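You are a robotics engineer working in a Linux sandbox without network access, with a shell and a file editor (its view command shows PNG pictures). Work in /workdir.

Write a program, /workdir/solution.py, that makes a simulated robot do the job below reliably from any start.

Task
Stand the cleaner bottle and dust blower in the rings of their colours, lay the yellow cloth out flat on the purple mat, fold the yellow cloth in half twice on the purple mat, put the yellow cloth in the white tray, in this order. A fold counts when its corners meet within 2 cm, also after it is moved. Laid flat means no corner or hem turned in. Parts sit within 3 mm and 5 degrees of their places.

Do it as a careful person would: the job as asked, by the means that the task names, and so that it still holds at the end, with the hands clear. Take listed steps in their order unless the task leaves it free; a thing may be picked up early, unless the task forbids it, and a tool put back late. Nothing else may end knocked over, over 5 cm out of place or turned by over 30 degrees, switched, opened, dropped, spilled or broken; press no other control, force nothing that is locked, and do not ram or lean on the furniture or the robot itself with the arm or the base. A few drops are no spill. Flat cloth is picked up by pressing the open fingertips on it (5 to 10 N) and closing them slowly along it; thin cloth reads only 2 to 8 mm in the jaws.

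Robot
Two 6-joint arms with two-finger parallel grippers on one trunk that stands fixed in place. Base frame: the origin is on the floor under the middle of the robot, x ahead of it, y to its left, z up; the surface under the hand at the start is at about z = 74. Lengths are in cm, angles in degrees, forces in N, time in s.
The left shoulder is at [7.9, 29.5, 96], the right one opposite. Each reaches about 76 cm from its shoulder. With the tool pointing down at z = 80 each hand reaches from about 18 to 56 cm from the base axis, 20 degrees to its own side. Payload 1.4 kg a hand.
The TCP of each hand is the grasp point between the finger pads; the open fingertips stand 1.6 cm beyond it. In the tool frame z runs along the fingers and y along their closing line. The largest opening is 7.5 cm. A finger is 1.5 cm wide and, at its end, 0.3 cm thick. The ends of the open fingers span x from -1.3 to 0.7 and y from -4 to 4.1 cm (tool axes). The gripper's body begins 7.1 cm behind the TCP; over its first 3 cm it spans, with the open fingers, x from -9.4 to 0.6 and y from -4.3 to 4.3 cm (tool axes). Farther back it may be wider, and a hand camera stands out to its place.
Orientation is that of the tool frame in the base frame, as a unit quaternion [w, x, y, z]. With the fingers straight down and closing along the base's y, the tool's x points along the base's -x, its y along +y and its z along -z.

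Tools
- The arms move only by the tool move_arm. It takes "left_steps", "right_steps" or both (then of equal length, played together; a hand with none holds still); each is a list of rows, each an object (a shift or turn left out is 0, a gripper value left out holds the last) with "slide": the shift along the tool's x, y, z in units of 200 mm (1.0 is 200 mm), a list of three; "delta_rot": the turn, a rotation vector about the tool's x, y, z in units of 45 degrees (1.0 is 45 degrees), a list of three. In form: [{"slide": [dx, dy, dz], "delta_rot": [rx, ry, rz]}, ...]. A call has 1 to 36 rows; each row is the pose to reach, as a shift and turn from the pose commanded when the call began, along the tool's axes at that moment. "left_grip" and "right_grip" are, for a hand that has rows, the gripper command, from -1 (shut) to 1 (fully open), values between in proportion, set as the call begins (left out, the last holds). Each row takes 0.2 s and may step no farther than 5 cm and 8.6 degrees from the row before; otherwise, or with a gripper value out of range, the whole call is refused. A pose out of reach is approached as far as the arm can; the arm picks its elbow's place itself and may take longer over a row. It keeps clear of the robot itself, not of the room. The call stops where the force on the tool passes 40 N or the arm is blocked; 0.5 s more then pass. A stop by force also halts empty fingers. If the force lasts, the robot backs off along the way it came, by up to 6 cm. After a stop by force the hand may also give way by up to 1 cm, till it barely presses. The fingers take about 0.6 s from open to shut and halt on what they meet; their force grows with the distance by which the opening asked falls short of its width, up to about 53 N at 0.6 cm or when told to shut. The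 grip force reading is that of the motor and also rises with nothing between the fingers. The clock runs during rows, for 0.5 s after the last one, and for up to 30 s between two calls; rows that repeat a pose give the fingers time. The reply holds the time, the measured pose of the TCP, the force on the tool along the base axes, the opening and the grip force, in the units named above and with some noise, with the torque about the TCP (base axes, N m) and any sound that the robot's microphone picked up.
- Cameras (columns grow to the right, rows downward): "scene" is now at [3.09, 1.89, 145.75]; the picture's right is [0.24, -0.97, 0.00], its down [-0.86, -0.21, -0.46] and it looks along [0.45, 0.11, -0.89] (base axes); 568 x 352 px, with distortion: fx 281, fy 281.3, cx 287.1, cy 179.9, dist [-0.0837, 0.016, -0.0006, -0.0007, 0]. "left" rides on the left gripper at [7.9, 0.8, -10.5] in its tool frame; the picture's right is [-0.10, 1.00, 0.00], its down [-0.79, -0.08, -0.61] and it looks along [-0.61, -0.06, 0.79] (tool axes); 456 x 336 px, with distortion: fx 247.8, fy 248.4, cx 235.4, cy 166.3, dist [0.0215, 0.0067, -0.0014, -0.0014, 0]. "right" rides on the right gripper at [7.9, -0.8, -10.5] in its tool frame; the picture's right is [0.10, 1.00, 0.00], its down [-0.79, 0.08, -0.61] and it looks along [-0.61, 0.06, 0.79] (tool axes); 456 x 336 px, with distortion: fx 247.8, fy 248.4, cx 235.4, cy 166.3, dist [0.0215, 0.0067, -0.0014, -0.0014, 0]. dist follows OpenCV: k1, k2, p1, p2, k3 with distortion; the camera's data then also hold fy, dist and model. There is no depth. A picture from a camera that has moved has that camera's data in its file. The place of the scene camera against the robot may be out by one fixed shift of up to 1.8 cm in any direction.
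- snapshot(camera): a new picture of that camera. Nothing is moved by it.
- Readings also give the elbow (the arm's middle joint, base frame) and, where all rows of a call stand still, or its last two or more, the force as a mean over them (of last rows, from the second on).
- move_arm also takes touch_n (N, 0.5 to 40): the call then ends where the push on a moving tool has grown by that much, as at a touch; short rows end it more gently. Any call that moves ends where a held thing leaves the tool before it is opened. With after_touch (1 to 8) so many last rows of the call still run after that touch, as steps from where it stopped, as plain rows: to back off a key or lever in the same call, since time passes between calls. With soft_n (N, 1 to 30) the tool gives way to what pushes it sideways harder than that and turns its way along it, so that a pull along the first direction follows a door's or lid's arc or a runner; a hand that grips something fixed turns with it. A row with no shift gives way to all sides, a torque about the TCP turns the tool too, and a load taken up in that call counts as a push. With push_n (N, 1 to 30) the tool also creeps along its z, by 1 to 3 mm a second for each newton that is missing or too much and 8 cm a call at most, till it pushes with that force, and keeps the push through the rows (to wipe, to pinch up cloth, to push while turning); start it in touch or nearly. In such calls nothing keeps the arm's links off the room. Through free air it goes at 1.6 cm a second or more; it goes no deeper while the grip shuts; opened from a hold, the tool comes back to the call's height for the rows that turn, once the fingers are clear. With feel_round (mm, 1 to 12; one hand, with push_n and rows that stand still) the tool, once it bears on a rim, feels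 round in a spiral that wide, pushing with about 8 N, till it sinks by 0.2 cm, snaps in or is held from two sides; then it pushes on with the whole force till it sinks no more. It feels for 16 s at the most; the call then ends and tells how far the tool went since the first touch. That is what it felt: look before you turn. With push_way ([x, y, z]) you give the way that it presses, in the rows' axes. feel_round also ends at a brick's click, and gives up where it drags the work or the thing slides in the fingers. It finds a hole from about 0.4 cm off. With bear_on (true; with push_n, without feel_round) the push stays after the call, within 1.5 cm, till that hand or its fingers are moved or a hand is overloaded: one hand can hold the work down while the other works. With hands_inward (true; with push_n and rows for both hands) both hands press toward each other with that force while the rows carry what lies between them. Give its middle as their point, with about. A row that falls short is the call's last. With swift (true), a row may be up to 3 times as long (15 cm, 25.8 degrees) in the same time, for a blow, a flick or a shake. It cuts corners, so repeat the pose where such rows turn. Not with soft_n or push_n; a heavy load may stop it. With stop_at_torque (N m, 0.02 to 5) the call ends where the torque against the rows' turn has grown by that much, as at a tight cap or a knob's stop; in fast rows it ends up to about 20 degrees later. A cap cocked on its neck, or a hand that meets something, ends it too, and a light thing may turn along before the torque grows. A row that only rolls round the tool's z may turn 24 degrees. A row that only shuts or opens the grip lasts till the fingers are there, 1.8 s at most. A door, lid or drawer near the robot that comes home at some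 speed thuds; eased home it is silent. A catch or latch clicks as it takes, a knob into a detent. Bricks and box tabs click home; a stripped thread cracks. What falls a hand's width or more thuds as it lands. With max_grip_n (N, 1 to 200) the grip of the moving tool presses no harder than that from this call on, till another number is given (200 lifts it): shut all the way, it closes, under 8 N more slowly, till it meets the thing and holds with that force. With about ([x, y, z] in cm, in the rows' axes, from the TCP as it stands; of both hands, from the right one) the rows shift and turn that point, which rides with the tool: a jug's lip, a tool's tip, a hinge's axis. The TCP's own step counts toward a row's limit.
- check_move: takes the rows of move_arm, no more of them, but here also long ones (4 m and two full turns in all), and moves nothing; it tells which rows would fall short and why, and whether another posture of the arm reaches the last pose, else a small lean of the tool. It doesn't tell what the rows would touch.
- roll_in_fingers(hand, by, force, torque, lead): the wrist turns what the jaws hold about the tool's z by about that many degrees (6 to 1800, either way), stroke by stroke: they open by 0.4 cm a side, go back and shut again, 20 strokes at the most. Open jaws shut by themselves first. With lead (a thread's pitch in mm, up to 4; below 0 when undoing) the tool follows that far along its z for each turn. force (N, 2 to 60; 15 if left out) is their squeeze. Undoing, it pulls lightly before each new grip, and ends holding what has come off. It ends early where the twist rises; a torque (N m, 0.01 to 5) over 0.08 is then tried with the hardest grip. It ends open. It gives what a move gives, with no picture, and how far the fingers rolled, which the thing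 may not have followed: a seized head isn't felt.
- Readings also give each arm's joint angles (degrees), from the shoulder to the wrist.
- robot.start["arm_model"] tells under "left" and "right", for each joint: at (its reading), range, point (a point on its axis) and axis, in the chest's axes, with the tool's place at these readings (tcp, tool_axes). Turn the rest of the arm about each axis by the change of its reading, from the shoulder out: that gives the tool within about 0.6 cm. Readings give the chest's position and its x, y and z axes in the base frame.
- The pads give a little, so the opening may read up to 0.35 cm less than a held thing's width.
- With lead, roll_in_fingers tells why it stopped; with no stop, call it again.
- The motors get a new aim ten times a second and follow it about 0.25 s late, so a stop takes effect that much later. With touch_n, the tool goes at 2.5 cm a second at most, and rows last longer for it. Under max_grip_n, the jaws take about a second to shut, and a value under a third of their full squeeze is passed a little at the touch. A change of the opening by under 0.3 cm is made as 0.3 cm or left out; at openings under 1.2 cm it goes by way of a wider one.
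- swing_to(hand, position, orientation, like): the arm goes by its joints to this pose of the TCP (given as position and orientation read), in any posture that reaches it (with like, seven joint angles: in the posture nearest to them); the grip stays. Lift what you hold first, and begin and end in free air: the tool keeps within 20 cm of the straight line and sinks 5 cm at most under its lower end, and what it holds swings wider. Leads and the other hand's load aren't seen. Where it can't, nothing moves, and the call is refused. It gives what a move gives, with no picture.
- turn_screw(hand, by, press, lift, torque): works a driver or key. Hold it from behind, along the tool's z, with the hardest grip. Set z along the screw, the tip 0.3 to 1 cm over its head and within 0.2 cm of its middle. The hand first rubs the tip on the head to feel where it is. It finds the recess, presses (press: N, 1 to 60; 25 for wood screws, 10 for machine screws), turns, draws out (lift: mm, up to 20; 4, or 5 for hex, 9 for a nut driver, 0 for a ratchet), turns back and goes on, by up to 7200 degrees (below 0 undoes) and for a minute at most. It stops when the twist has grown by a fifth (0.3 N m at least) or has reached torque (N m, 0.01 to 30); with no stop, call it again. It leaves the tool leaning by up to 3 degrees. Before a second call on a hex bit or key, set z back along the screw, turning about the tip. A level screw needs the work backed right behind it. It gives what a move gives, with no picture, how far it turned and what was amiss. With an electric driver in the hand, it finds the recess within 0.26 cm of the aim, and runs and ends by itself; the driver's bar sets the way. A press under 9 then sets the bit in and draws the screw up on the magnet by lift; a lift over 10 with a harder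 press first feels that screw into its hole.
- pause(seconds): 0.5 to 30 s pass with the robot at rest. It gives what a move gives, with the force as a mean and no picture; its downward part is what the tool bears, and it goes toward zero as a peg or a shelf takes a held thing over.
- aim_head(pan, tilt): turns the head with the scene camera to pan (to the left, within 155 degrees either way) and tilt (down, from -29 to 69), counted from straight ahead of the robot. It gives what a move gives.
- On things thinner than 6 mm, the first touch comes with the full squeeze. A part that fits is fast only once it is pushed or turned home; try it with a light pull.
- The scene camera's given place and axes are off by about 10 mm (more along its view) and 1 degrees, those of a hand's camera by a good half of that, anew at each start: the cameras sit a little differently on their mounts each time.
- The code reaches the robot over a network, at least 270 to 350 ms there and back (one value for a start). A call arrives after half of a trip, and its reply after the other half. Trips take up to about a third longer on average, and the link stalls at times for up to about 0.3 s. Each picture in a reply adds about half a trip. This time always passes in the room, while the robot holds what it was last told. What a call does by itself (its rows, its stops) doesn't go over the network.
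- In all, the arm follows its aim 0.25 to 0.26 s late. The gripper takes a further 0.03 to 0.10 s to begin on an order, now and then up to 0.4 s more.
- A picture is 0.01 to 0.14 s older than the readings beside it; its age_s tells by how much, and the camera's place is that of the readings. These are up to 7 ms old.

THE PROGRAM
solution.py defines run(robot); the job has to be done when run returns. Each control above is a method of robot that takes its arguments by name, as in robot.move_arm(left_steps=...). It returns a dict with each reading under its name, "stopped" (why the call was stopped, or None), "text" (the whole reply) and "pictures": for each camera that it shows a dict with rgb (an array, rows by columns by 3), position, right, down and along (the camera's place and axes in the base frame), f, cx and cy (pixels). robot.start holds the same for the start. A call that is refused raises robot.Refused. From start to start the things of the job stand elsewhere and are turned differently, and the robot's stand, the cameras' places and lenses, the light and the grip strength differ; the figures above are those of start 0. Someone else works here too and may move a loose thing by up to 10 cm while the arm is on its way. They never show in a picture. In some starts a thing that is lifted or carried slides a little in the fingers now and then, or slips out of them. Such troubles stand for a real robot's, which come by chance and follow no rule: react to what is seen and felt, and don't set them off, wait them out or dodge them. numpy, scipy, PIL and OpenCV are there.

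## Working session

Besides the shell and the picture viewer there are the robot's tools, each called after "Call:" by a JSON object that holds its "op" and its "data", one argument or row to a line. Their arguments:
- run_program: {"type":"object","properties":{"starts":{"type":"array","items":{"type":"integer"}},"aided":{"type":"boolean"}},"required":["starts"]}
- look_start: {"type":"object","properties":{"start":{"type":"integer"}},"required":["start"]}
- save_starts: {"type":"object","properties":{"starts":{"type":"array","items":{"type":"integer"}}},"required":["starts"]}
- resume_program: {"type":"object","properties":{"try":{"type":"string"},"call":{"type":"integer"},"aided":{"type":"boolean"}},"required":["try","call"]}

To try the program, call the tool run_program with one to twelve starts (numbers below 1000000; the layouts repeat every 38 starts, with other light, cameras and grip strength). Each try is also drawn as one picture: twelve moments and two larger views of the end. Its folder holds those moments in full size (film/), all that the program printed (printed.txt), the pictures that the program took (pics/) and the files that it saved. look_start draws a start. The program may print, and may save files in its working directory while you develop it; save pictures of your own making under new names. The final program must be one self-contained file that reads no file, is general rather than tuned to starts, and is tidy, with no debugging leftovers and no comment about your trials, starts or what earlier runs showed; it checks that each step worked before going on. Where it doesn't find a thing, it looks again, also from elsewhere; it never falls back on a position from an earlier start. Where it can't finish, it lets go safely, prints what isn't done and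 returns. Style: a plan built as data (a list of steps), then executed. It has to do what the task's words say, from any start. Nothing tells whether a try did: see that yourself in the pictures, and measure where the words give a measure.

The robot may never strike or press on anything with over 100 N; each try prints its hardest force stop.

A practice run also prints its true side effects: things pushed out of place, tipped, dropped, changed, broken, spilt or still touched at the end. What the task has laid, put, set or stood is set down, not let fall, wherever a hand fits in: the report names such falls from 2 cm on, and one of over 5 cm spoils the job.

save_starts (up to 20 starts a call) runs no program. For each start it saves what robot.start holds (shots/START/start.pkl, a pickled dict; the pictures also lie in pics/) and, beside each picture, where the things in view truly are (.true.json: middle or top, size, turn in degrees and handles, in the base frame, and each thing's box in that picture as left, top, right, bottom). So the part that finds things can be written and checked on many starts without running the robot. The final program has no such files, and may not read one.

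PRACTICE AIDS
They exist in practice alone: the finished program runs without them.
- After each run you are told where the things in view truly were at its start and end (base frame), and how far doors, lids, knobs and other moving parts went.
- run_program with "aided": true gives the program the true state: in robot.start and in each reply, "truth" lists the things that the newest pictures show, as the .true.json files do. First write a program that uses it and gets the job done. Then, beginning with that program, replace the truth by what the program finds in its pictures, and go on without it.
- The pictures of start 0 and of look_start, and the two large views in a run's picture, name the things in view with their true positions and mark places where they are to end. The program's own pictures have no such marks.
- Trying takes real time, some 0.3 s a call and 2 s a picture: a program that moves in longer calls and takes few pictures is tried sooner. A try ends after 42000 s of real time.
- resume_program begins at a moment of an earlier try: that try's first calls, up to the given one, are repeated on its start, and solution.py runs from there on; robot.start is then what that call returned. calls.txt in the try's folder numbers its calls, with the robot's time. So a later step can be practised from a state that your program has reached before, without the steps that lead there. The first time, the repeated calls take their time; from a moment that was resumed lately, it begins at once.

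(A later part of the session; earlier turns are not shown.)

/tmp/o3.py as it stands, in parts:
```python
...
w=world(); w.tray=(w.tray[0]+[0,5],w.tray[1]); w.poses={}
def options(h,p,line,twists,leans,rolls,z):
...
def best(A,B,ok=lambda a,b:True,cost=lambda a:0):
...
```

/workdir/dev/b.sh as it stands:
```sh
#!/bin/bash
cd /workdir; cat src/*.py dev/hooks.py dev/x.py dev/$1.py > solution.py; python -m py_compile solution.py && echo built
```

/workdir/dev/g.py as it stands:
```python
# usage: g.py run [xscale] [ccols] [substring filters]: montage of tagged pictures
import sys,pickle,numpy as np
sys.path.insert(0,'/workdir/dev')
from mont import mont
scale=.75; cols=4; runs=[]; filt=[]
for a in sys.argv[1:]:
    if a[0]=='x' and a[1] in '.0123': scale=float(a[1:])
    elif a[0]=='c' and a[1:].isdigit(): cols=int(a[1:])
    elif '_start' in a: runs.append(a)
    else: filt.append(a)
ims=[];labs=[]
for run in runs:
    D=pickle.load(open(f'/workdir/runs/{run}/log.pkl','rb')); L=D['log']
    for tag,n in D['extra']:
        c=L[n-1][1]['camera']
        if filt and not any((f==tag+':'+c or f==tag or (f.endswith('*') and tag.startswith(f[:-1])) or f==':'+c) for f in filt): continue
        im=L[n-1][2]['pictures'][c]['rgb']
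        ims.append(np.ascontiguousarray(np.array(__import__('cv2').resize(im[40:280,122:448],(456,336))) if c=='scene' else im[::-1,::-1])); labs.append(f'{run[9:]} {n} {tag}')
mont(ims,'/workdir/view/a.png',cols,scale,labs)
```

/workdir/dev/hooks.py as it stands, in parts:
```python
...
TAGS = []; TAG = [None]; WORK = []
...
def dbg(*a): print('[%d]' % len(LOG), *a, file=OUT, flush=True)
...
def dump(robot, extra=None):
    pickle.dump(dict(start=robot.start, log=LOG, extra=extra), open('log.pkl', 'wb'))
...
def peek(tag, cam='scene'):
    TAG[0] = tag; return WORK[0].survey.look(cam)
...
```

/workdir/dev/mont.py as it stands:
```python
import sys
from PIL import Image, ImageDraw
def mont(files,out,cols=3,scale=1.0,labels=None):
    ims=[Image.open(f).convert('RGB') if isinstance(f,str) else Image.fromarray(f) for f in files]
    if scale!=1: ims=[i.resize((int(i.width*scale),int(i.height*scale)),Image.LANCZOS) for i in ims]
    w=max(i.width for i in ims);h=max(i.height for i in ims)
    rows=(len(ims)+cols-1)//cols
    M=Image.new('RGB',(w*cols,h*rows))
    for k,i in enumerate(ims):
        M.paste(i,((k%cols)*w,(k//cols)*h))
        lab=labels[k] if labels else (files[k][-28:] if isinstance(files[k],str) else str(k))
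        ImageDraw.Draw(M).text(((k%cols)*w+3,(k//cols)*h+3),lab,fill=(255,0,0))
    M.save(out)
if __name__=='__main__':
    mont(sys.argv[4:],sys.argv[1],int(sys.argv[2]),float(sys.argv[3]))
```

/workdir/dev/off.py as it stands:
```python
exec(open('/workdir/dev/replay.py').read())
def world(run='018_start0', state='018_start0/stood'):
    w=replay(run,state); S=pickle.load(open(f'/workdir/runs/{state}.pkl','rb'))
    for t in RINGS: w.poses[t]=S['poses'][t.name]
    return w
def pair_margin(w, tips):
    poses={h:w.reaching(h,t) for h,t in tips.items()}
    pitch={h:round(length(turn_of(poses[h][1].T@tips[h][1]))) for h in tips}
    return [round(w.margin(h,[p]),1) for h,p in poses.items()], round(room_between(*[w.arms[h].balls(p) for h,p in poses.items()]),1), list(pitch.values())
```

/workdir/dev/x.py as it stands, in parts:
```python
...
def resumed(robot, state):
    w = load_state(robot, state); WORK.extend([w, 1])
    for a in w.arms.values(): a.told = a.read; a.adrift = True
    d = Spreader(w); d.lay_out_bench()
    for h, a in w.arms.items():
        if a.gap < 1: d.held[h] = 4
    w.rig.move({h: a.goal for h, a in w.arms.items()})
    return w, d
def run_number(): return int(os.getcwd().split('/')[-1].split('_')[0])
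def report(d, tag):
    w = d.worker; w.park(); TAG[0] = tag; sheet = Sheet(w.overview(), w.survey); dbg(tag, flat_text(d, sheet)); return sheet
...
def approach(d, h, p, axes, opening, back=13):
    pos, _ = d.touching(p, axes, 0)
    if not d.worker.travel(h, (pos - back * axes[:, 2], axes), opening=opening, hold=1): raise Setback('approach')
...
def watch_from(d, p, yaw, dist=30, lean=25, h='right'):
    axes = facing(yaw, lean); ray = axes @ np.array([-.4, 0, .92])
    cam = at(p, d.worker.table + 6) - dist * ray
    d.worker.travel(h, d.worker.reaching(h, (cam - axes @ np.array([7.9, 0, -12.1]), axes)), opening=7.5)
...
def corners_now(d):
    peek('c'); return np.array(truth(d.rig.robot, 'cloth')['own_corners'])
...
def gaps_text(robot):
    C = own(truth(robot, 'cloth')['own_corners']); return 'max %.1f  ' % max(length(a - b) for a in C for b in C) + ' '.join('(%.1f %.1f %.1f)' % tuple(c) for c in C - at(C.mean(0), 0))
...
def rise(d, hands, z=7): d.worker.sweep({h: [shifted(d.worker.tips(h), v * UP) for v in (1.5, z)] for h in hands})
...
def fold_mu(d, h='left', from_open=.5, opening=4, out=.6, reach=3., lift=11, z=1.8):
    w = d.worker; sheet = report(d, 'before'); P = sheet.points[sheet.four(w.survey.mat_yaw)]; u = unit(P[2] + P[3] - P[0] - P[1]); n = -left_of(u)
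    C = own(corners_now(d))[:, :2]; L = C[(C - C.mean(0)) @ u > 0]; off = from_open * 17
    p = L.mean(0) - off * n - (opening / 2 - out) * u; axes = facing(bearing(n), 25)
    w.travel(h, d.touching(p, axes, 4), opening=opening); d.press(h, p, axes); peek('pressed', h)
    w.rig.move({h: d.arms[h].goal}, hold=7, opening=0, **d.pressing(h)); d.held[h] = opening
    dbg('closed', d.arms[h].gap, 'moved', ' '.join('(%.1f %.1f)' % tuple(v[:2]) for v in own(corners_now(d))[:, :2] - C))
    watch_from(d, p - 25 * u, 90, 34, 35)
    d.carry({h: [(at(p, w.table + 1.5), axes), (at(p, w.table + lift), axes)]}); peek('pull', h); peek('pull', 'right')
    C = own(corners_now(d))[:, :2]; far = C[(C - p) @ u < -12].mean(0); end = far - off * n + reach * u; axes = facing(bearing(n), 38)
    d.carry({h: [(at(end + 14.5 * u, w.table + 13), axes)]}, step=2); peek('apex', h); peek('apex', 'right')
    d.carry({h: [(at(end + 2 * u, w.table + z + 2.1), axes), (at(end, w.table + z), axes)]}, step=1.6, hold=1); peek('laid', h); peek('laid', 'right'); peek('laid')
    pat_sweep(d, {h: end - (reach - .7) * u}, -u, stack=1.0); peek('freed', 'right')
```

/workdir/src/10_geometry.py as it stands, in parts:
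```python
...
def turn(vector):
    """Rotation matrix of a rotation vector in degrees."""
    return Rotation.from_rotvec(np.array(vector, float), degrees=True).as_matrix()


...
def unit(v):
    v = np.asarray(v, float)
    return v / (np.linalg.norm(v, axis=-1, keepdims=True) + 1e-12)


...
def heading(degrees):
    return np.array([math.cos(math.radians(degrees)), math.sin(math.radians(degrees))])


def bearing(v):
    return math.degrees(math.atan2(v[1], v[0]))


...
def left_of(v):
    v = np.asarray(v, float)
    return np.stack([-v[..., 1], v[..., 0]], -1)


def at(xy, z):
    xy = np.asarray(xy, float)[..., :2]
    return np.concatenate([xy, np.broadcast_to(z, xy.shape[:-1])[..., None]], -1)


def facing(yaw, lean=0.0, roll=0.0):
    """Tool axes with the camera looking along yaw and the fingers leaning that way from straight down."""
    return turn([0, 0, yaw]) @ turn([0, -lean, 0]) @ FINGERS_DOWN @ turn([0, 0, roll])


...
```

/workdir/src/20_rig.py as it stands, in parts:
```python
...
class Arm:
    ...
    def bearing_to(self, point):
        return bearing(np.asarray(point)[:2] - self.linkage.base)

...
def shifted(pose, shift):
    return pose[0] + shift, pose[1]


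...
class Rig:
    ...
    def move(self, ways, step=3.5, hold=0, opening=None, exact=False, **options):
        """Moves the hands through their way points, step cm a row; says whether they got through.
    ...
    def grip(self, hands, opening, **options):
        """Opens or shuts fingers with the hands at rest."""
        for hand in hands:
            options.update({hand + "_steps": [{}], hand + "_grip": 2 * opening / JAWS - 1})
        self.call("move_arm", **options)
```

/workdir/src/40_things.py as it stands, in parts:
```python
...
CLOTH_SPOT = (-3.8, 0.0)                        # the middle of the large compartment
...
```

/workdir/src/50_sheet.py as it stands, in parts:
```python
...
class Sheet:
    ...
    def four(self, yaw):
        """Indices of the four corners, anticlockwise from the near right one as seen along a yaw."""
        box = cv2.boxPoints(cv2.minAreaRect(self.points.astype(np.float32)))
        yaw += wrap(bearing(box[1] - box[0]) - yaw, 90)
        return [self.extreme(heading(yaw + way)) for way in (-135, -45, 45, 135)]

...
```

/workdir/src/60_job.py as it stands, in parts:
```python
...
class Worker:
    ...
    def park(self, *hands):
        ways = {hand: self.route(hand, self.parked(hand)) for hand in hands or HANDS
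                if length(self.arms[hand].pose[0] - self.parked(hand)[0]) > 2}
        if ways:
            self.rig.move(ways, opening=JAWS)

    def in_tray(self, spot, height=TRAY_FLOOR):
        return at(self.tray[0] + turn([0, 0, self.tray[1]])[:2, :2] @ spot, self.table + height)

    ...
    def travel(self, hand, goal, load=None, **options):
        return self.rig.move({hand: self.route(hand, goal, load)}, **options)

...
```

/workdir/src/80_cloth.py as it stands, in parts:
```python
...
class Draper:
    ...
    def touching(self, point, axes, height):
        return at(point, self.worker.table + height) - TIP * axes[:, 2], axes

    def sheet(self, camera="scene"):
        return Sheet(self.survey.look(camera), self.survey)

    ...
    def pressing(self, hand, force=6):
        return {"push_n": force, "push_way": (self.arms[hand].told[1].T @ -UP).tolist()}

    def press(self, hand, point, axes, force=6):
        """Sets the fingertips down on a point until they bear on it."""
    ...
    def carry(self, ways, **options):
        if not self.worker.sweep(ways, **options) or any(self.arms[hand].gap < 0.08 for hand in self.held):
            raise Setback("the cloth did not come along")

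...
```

View /workdir/view/a.png

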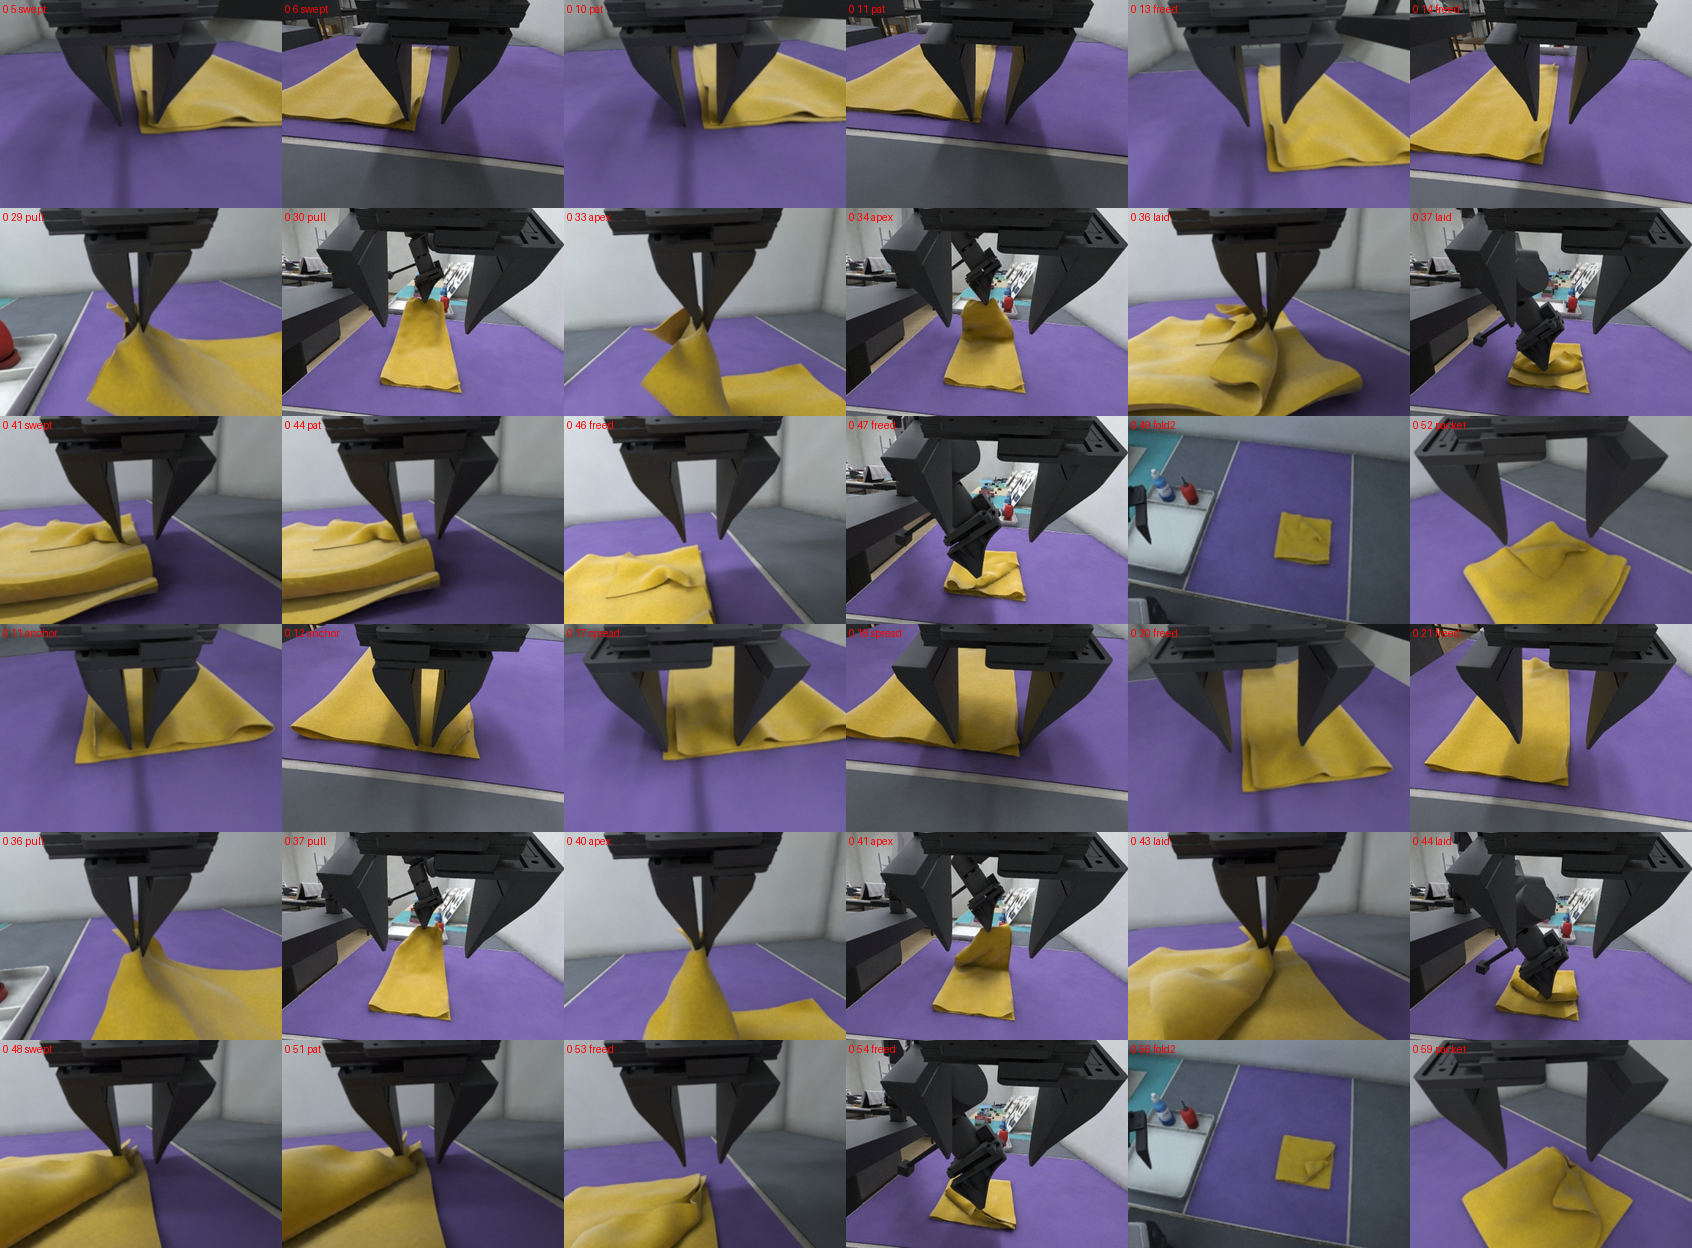

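```bash
cd /workdir && sed -n '1,/^for psi/p' /tmp/o2.py | head -n -1 > /tmp/o3.py && cat >> /tmp/o3.py <<'E'
w.tray=(w.tray[0]+[0,-5],w.tray[1])
L=(-30,-20,-10,0,10,20,30,42)
import sys
for psi in eval(sys.argv[1]):
  line=heading(psi); u=left_of(line)
  for cx in (38,41,44,47):
   for cy in (-3,4):
    c=np.array([cx,cy]); e=c+16.2*u; out=[]
    Bs={t:options('right',e-7.3*line,line,(t,),L,(0,),0) for t in (0,20,45,70,90)}
    for tw in (15,0,-15):
        A=options('left',e+6.6*line,line,(tw,),L,(0,),0)
        out.append(' '.join('%4.1f'%best(A,Bs[t])[0] for t in Bs))
    f=c+5.85*line-16.1*u
    r1=max([o[0] for o in options('right',f,u,(0,),L,(0,),1)]+[-1])
    print(psi,cx,cy,' | '.join(out),'fold1 %.1f'%r1,flush=True)
E
(timeout 550 python /tmp/o3.py "(0,15)" > /tmp/a.txt &  timeout 550 python /tmp/o3.py "(25,35)" > /tmp/b.txt; wait); cat /tmp/a.txt /tmp/b.txt
```

```text
0 38 -3 -2.7 -0.6  3.5  4.3  4.2 | -3.6 -2.1  0.8  1.7  1.7 | -4.1 -2.2  1.3  2.3  1.9 fold1 3.5
0 38 4  0.7 -9.0  1.7  4.3  4.2 |  0.7 -9.0  0.8  4.2  4.1 |  0.7 -9.0  1.3  2.3  1.9 fold1 3.5
0 41 -3 -1.2  1.5  2.5  1.9  1.9 | -0.4 -0.5  0.3 -0.4 -0.2 | -1.2  1.2  1.8  2.3  1.8 fold1 3.5
0 41 4 -9.0 -0.7  2.5  1.9  1.9 | -9.0 -0.5  2.6  1.7  1.6 | -9.0  0.5  3.4  2.3  1.8 fold1 3.5
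0 44 -3  1.5  1.1 -0.1  0.3 -0.1 |  1.0  1.7  0.3 -0.4 -0.2 |  0.2  3.2  1.8  2.3  1.8 fold1 3.5
0 44 4  0.2  1.1 -0.1  0.3 -0.1 |  1.0  1.7  0.3 -0.4 -0.2 |  0.2  1.9  1.8  2.3  1.8 fold1 3.5
0 47 -3  0.2 -0.9 -1.0 -1.0 -1.3 |  1.0  0.2 -0.2 -0.4 -0.6 |  0.2  1.3  1.5  2.3  1.8 fold1 3.5
0 47 4 -9.0  1.1 -0.1  0.3 -0.1 | -9.0  0.5  0.3 -0.4 -0.6 | -9.0  1.3  1.8  2.3  1.8 fold1 3.5
15 38 -3 -0.7 -9.0  4.9  6.8  6.6 | -2.2 -9.0  4.9  6.8  6.6 | -3.0 -9.0  2.6  4.5  4.5 fold1 3.5
15 38 4 -9.0 -9.0  3.4  6.8  6.6 | -9.0 -9.0  2.6  6.8  6.6 | -9.0 -9.0  1.5  4.5  4.5 fold1 3.5
15 41 -3  0.5  2.3  7.0  6.8  6.6 | -0.6  0.8  5.1  4.2  4.1 | -2.7 -0.4  5.4  4.5  4.5 fold1 3.5
15 41 4 -9.0 -9.0  7.0  6.8  6.6 | -9.0 -9.0  5.1  4.2  4.1 | -9.0 -9.0  5.4  4.5  4.2 fold1 3.5
15 44 -3  3.7  6.3  5.0  4.3  4.2 |  1.7  3.9  2.6  1.7  1.7 |  1.3  4.7  3.4  2.3  1.9 fold1 3.5
15 44 4  1.3  6.3  5.0  4.3  4.2 |  0.6  3.9  2.6  1.7  1.7 | -0.4  4.7  3.4  2.3  1.9 fold1 3.5
15 47 -3  4.8  3.7  2.5  1.9  1.9 |  2.7  1.7  0.3 -0.4 -0.2 |  2.3  3.2  1.8  2.3  1.8 fold1 2.3
15 47 4  4.7  3.7  2.5  1.9  1.9 |  3.5  3.9  2.6  1.7  1.7 |  2.4  4.7  3.4  2.3  1.9 fold1 -1.0
25 38 -3 -9.0 -9.0  4.7 -9.0  7.0 | -9.0 -9.0  4.6 -9.0  7.0 | -9.0 -9.0  3.3 -9.0  7.0 fold1 3.5
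25 38 4 -9.0 -9.0  2.7 -9.0  4.2 | -9.0 -9.0  2.2 -9.0  6.6 | -9.0 -9.0  1.1 -9.0  6.6 fold1 3.5
25 41 -3 -0.7  2.4  7.0  6.8  7.0 | -0.7  1.1  7.0  6.8  7.0 | -2.6 -0.2  5.4  4.5  6.3 fold1 3.5
25 41 4 -9.0 -9.0  5.0  4.3  4.2 | -9.0 -9.0  7.0  6.8  6.6 | -9.0 -9.0  7.0  6.8  6.6 fold1 3.5
25 44 -3  4.3  6.6  7.0  6.8  7.0 |  1.7  4.2  5.1  4.2  6.4 |  1.9  4.5  5.4  4.5  6.3 fold1 3.5
25 44 4  1.9  4.1  5.0  4.3  6.7 |  1.7  4.2  5.1  4.2  6.4 | -0.1  4.5  5.4  4.5  6.3 fold1 -1.0
25 47 -3  5.2  6.3  5.0  4.3  6.7 |  5.3  6.4  5.1  4.2  6.4 |  2.6  4.7  3.4  2.3  4.6 fold1 -1.0
25 47 4  5.2  6.3  5.0  4.3  6.7 |  5.3  6.4  5.1  4.2  6.4 |  2.6  4.7  3.4  2.3  4.6 fold1 -1.0
35 38 -3 -9.0 -1.7 -9.0 -9.0  7.0 | -9.0 -1.8 -9.0 -9.0  7.0 | -9.0 -1.9 -9.0 -9.0  7.0 fold1 3.5
35 38 4 -9.0 -9.0 -9.0 -9.0  6.7 | -9.0 -9.0 -9.0 -9.0  7.0 | -9.0 -9.0 -9.0 -9.0  7.0 fold1 3.5
35 41 -3 -0.7  2.4  7.0  6.8  7.0 | -0.7  2.4  7.0  6.8  7.0 | -0.7  2.3  7.0  6.8  7.0 fold1 3.5
35 41 4 -9.0  0.1  5.0  4.3  6.7 | -9.0  2.1  7.0  6.8  7.0 | -9.0  0.1  7.0  6.8  7.0 fold1 -1.0
35 44 -3  2.0  6.6  7.0  6.8  7.0 |  2.0  6.6  7.0  6.8  7.0 |  2.0  6.7  7.0  6.8  7.0 fold1 2.9
35 44 4 -0.5  4.1  5.0  4.3  6.7 | -0.6  4.2  5.1  4.2  6.4 |  0.3  6.7  7.0  6.8  7.0 fold1 -1.0
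35 47 -3  7.0  7.0  7.0  7.0  7.0 |  7.0  7.0  7.0  7.0  7.0 |  5.2  6.7  5.4  5.8  6.3 fold1 -1.0
35 47 4  5.2  6.3  5.0  4.3  6.7 |  5.3  6.4  5.1  4.2  6.4 |  5.2  6.7  5.4  4.5  6.3 fold1 -1.0
```

```bash
cd /workdir && cat >> dev/x.py <<'E'
def corner_text(d):
    corners_now(d); return gaps_text(d.rig.robot)
def to_tray(d, opening=5, out=.8, share=.5, anchored=False, hang=21, roll=0):
    w = d.worker; h = 'left'; sheet = report(d, 'before'); P = sheet.points[sheet.four(w.survey.mat_yaw)]; dbg('packet', P, gaps_text(d.rig.robot))
    n = unit(P[2] - P[3]); u = left_of(n); p = P[3] + share * (P[2] - P[3]) - (opening / 2 - out) * u; axes = facing(bearing(n), 10)
    watch_from(d, p + 12 * u, 75, 36, 35)
    w.travel(h, d.touching(p, axes, 5), opening=opening); d.press(h, p, axes); peek('pressed', h)
    if anchored:
        gaps = np.linspace(opening, 1.6, 4)
        for gap in gaps[1:]: w.rig.move({h: shifted(d.arms[h].goal, at(-u * (gaps[0] - gaps[1]) / 2, 0))}, opening=gap, **d.pressing(h))
    w.rig.move({h: d.arms[h].goal}, hold=7, opening=0, **d.pressing(h)); d.held[h] = opening
    dbg('closed', d.arms[h].gap, corner_text(d)); peek('closed', h); peek('closed', 'right')
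    d.carry({h: [(at(p, w.table + 2), axes), (at(p - 3 * u, w.table + 12), axes), (at(p - 3 * u, w.table + hang), axes)]}, step=1.8, hold=2); dbg('hang', corner_text(d)); peek('hang', h); peek('hang', 'right')
    T = lambda y, z, r=0: (w.in_tray((CLOTH_SPOT[0], y), z), turn([0, 0, w.tray[1]]) @ turn([-r, 0, 0]) @ facing(0, 10))
    d.carry({h: [T(-9, hang + 1)]}, step=2.2, hold=3); peek('over', h)
    d.carry({h: [T(-7.5, 15, roll / 2), T(2, 6, roll), T(7, 2.6, roll), T(7.5, 1.8, roll)]}, step=1.5, hold=1); dbg('laid', corner_text(d)); peek('laid', h)
    w.rig.grip([h], 3.5); d.held.clear(); peek('open', h); rise(d, [h], 10); peek('freed', h)
    w.park(); dbg('GAPS', corner_text(d))
    c = w.in_tray(CLOTH_SPOT)[:2]; approach(d, h, c, facing(d.arms[h].bearing_to(c), 15), 7.5, 13); peek('packet', h)
E
cat > dev/e22.py <<'E'
def run(robot):
    try:
        w, d = resumed(robot, '018_start0/stood'); v = run_number() % 2
        to_tray(d, anchored=v == 1)
    except (Trouble, Setback) as e:
        dbg('TROUBLE', e); peek('trouble')
    finally:
        dump(robot, TAGS)
E
dev/b.sh e22
```

```text
built
```

Call:
{"op": "resume_program", "data": {
  "try": "035_start0",
  "call": 254,
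  "aided": true
}}

```text
start 0: the program ran to its end; ended at 484 s after 14 calls; force stops 0; side effects: none; picture: runs/036_start0/film.png
truly, at the start (base frame, cm): blue screen cleaner bottle middle [42.9, 16.1, 81.2], turned -69.0 degrees; red dust blower middle [60.9, 7.5, 80.4], turned 2.0 degrees; yellow cloth middle [43.9, -23.8, 75.8], its own corners [[37.6, -19.3, 74.1], [36.0, -30.8, 74.1], [51.3, -24.1, 74.1], [43.5, -15.6, 74.5]], 25% lying open; purple mat top [54.6, 8.6, 74.0], turned -90.0 degrees; white tray top [36.8, 46.9, 74.4], turned -90.0 degrees; white tray middle [40.6, 46.9, 75.8], turned -90.0 degrees
truly, at the end (base frame, cm): yellow cloth middle [45.4, -1.2, 74.5], its own corners [[52.9, -10.6, 75.1], [53.7, -9.6, 75.1], [53.6, -9.8, 74.3], [53.5, -10.1, 74.4]], 26% lying open; purple mat top [54.6, 8.6, 74.0], turned -90.0 degrees; white tray top [36.8, 46.9, 74.4], turned -90.0 degrees; white tray middle [40.6, 46.9, 75.8], turned -90.0 degrees
```

Call:
{"op": "resume_program", "data": {
  "try": "035_start0",
  "call": 254,
  "aided": true
}}

```text
start 0: the program ran to its end; ended at 489 s after 17 calls; force stops 0; side effects: none; picture: runs/037_start0/film.png
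truly, at the start (base frame, cm): blue screen cleaner bottle middle [42.9, 16.1, 81.2], turned -69.0 degrees; red dust blower middle [60.9, 7.5, 80.4], turned 2.0 degrees; yellow cloth middle [43.9, -23.8, 75.8], its own corners [[37.6, -19.3, 74.1], [36.0, -30.8, 74.1], [51.3, -24.1, 74.1], [43.5, -15.6, 74.5]], 25% lying open; purple mat top [54.6, 8.6, 74.0], turned -90.0 degrees; white tray top [36.8, 46.9, 74.4], turned -90.0 degrees; white tray middle [40.6, 46.9, 75.8], turned -90.0 degrees
truly, at the end (base frame, cm): yellow cloth middle [45.4, -1.2, 74.5], its own corners [[52.9, -10.6, 75.1], [53.7, -9.6, 75.1], [53.6, -9.8, 74.3], [53.5, -10.1, 74.4]], 26% lying open; purple mat top [54.6, 8.6, 74.0], turned -90.0 degrees; white tray top [36.8, 46.9, 74.4], turned -90.0 degrees; white tray middle [40.6, 46.9, 75.8], turned -90.0 degrees
```

```bash
cd /workdir && cat runs/036_start0/dbg.txt runs/037_start0/dbg.txt | grep -v '  <' | cut -c1-150; python dev/g.py 036_start0 037_start0 x.7 c5 :left :right
```

```text
[2] before share 0.262 sides [17.3 17.7 17.6 17.1] diag [24.7 24.5] ang [99, 102, 99, 101] dev -0.4/0.0 -0.8/0.0 -0.5/0.0 -0.4/0.0
[2] packet [[ 35.19  -9.63]
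 [ 52.44 -10.46]
 [ 53.26   7.21]
 [ 35.71   7.49]] max 1.3  (-0.5 -0.6 1.1) (0.3 0.4 1.1) (0.2 0.2 0.3) (0.1 -0.1 0.4)
[4]    REACH left hand  row 13 (row 13: the arm would meet the other arm; short by 2.0 cm and 1.0 degrees)
[5]    REACH left hand  row 1 (row 1: the arm would meet the other arm; short by 1.5 cm and 1.0 degrees)
[6]    REACH left hand  row 1 (row 1: the arm would meet the other arm; short by 0.7 cm and 0.0 degrees)
[7]    REACH left hand  row 1 (row 1: the arm would meet the robot's body; short by 0.0 cm and 0.0 degrees)
[7] pressed left h 7.16 off [-2.49  2.77] [-1.8  1.9  1.4]
[9]    REACH left hand  row 3 (row 3: the arm would meet the robot's body; short by 0.0 cm and 0.0 degrees)
[10] closed 0.0 max 1.3  (-0.5 -0.6 1.1) (0.3 0.4 1.1) (0.2 0.2 0.3) (0.1 -0.1 0.4)
[13]    REACH left hand  row 1 (row 1: the arm would meet the other arm; short by 1.5 cm and 1.0 degrees)
[13] TROUBLE the cloth did not come along
[2] before share 0.262 sides [17.3 17.7 17.5 17.1] diag [24.7 24.5] ang [99, 102, 99, 101] dev -0.4/0.0 -0.8/0.0 -0.5/0.0 -0.4/0.0
[2] packet [[ 35.19  -9.62]
 [ 52.43 -10.47]
 [ 53.26   7.21]
 [ 35.71   7.49]] max 1.3  (-0.5 -0.6 1.1) (0.3 0.4 1.1) (0.2 0.2 0.3) (0.1 -0.1 0.4)
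[4]    REACH left hand  row 13 (row 13: the arm would meet the other arm; short by 2.0 cm and 1.0 degrees)
[5]    REACH left hand  row 1 (row 1: the arm would meet the other arm; short by 1.6 cm and 1.0 degrees)
[6]    REACH left hand  row 1 (row 1: the arm would meet the other arm; short by 0.6 cm and 0.0 degrees)
[7]    REACH left hand  row 1 (row 1: the arm would meet the robot's body; short by 0.0 cm and 0.0 degrees)
[7] pressed left h 7.17 off [-2.49  2.79] [-2.6  1.5  0.2]
[9]    REACH left hand  row 1 (row 1: the arm would meet the robot's body; short by 0.6 cm and 0.0 degrees)
[10]    REACH left hand  row 1 (row 1: the arm would meet the robot's body; short by 0.6 cm and 0.0 degrees)
[11]    REACH left hand  row 1 (row 1: the arm would meet the robot's body; short by 0.6 cm and 0.0 degrees)
[12]    REACH left hand  row 4 (row 4: the arm would meet the robot's body; short by 0.0 cm and 0.0 degrees)
[13] closed 0.0 max 1.3  (-0.5 -0.6 1.1) (0.3 0.4 1.1) (0.2 0.2 0.3) (0.1 -0.1 0.4)
[16]    REACH left hand  row 1 (row 1: the arm would meet the other arm; short by 1.5 cm and 1.0 degrees)
[16] TROUBLE the cloth did not come along
```

View /workdir/view/a.png

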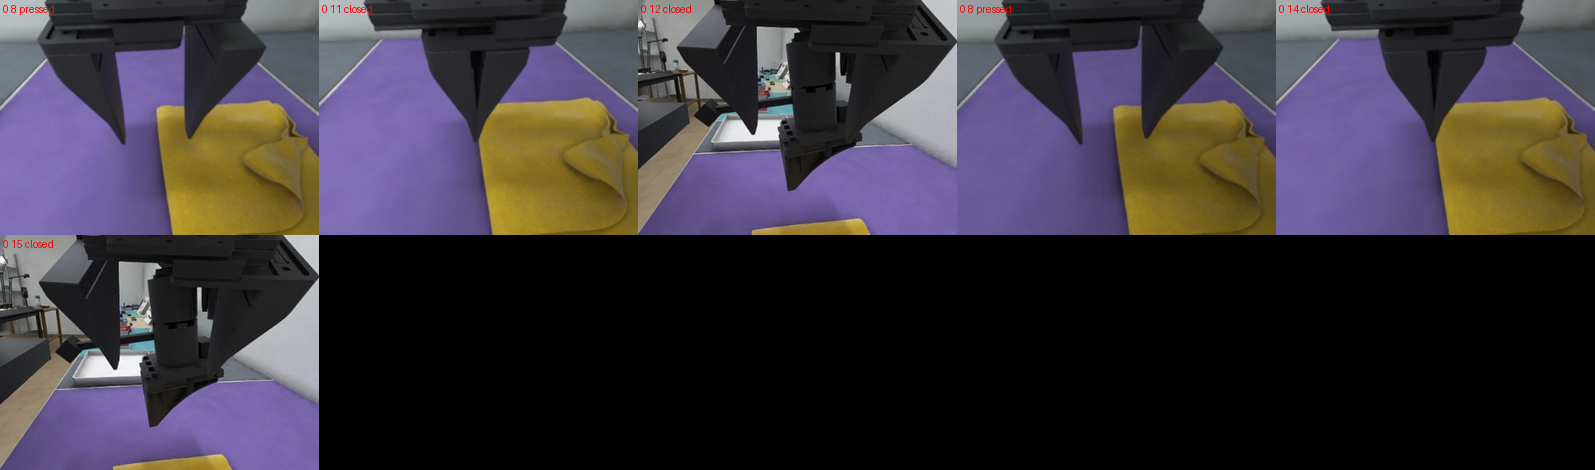

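```bash
cd /workdir && python - <<'E'
s=open('dev/x.py').read()
s=s.replace("watch_from(d, p + 12 * u, 75, 36, 35)","w.travel('right', (at([38, -26], w.table + 9), facing(80, 48)), opening=7.5)")
s=s.replace("watch_from(d, p - 25 * u, 90, 34, 35)","w.travel('right', (at([40, -33], w.table + 9), facing(85, 48)), opening=7.5)")
open('dev/x.py','w').write(s)
E
dev/b.sh e22
```

```text
built
```

Call:
{"op": "resume_program", "data": {
  "try": "035_start0",
  "call": 254,
  "aided": true
}}

```text
start 0: the program ran to its end; ended at 516 s after 29 calls; force stops 0; side effects: none; picture: runs/038_start0/film.png
truly, at the start (base frame, cm): blue screen cleaner bottle middle [42.9, 16.1, 81.2], turned -69.0 degrees; red dust blower middle [60.9, 7.5, 80.4], turned 2.0 degrees; yellow cloth middle [43.9, -23.8, 75.8], its own corners [[37.6, -19.3, 74.1], [36.0, -30.8, 74.1], [51.3, -24.1, 74.1], [43.5, -15.6, 74.5]], 25% lying open; purple mat top [54.6, 8.6, 74.0], turned -90.0 degrees; white tray top [36.8, 46.9, 74.4], turned -90.0 degrees; white tray middle [40.6, 46.9, 75.8], turned -90.0 degrees
truly, at the end (base frame, cm): blue screen cleaner bottle middle [53.0, 51.9, 81.6], turned -22.0 degrees; red dust blower middle [53.1, 42.1, 80.8], turned 39.0 degrees; yellow cloth middle [36.4, 48.8, 75.1], its own corners [[44.1, 39.3, 74.8], [45.5, 41.3, 74.9], [44.1, 45.1, 74.5], [42.4, 40.9, 75.4]], 26% lying open; purple mat top [54.6, 8.6, 74.0], turned -90.0 degrees; white tray top [36.8, 46.9, 74.4], turned -90.0 degrees; white tray middle [40.6, 46.9, 75.8], turned -90.0 degrees; red-taped hard disk middle [37.6, 74.8, 79.6], turned -90.0 degrees; disk holder middle [37.6, 74.8, 75.6], turned -90.0 degrees; hard disk middle [37.6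, 88.2, 80.4], turned -90.0 degrees
```

Call:
{"op": "resume_program", "data": {
  "try": "035_start0",
  "call": 254,
  "aided": true
}}

```text
start 0: the program ran to its end; ended at 519 s after 32 calls; force stops 0; side effects: none; picture: runs/039_start0/film.png
truly, at the start (base frame, cm): blue screen cleaner bottle middle [42.9, 16.1, 81.2], turned -69.0 degrees; red dust blower middle [60.9, 7.5, 80.4], turned 2.0 degrees; yellow cloth middle [43.9, -23.8, 75.8], its own corners [[37.6, -19.3, 74.1], [36.0, -30.8, 74.1], [51.3, -24.1, 74.1], [43.5, -15.6, 74.5]], 25% lying open; purple mat top [54.6, 8.6, 74.0], turned -90.0 degrees; white tray top [36.8, 46.9, 74.4], turned -90.0 degrees; white tray middle [40.6, 46.9, 75.8], turned -90.0 degrees
truly, at the end (base frame, cm): blue screen cleaner bottle middle [53.0, 51.9, 81.6], turned -22.0 degrees; red dust blower middle [53.1, 42.1, 80.8], turned 39.0 degrees; yellow cloth middle [35.7, 48.7, 75.3], its own corners [[42.8, 39.1, 74.7], [43.6, 40.4, 74.9], [44.1, 42.4, 74.5], [43.4, 40.5, 74.5]], 24% lying open; purple mat top [54.6, 8.6, 74.0], turned -90.0 degrees; white tray top [36.8, 46.9, 74.4], turned -90.0 degrees; white tray middle [40.6, 46.9, 75.8], turned -90.0 degrees; red-taped hard disk middle [37.6, 74.8, 79.6], turned -90.0 degrees; disk holder middle [37.6, 74.8, 75.6], turned -90.0 degrees; hard disk middle [37.6, 88.2, 80.4], turned -90.0 degrees
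```

```bash
cd /workdir && cat runs/038_start0/dbg.txt runs/039_start0/dbg.txt | grep -v '  <' | cut -c1-150; python dev/g.py 038_start0 039_start0 x.7 c5 :left :right
```

```text
[2] before share 0.262 sides [17.3 17.7 17.5 17.1] diag [24.7 24.5] ang [99, 102, 99, 101] dev -0.4/0.0 -0.8/0.0 -0.5/0.0 -0.4/0.0
[2] packet [[ 35.19  -9.62]
 [ 52.43 -10.47]
 [ 53.26   7.21]
 [ 35.71   7.49]] max 1.3  (-0.5 -0.6 1.1) (0.3 0.4 1.1) (0.2 0.2 0.3) (0.1 -0.1 0.4)
[7] pressed left h 0.33 off [0.05 0.06] [-1.04  0.71  7.31]
[10] closed 0.82 max 2.0  (-0.5 -0.6 0.9) (0.4 1.2 0.7) (0.2 -0.3 0.3) (-0.0 -0.4 0.5)
[14] hang max 6.0  (0.3 -0.7 5.8) (1.0 -2.0 8.2) (0.5 3.0 5.0) (-1.7 -0.4 4.7)
[20] laid max 5.6  (0.1 -2.2 0.8) (1.4 -0.3 0.9) (0.1 3.4 0.5) (-1.7 -0.8 1.4)
[27] GAPS max 5.8  (0.1 -2.4 0.8) (1.5 -0.4 0.9) (0.1 3.4 0.5) (-1.6 -0.7 1.4)
[2] before share 0.262 sides [17.3 17.7 17.5 17.1] diag [24.7 24.5] ang [99, 102, 99, 101] dev -0.4/0.0 -0.8/0.0 -0.5/0.0 -0.4/0.0
[2] packet [[ 35.19  -9.62]
 [ 52.43 -10.47]
 [ 53.26   7.21]
 [ 35.71   7.49]] max 1.3  (-0.5 -0.6 1.1) (0.3 0.4 1.1) (0.2 0.2 0.3) (0.1 -0.1 0.4)
[7] pressed left h 0.33 off [0.03 0.08] [-1.07  0.49  7.13]
[13] closed 0.72 max 1.8  (-0.5 -0.7 0.9) (0.3 0.9 0.9) (0.2 0.0 0.3) (0.1 -0.3 0.4)
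[17] hang max 6.6  (0.9 -1.8 5.4) (1.7 -1.7 7.1) (-2.2 2.5 3.8) (-0.4 1.1 4.9)
[23] laid max 3.6  (-0.7 -1.5 0.7) (0.1 -0.1 1.0) (0.7 1.8 0.5) (-0.1 -0.1 0.5)
[30] GAPS max 3.6  (-0.7 -1.5 0.7) (0.1 -0.2 0.9) (0.6 1.8 0.5) (-0.1 -0.1 0.5)
```

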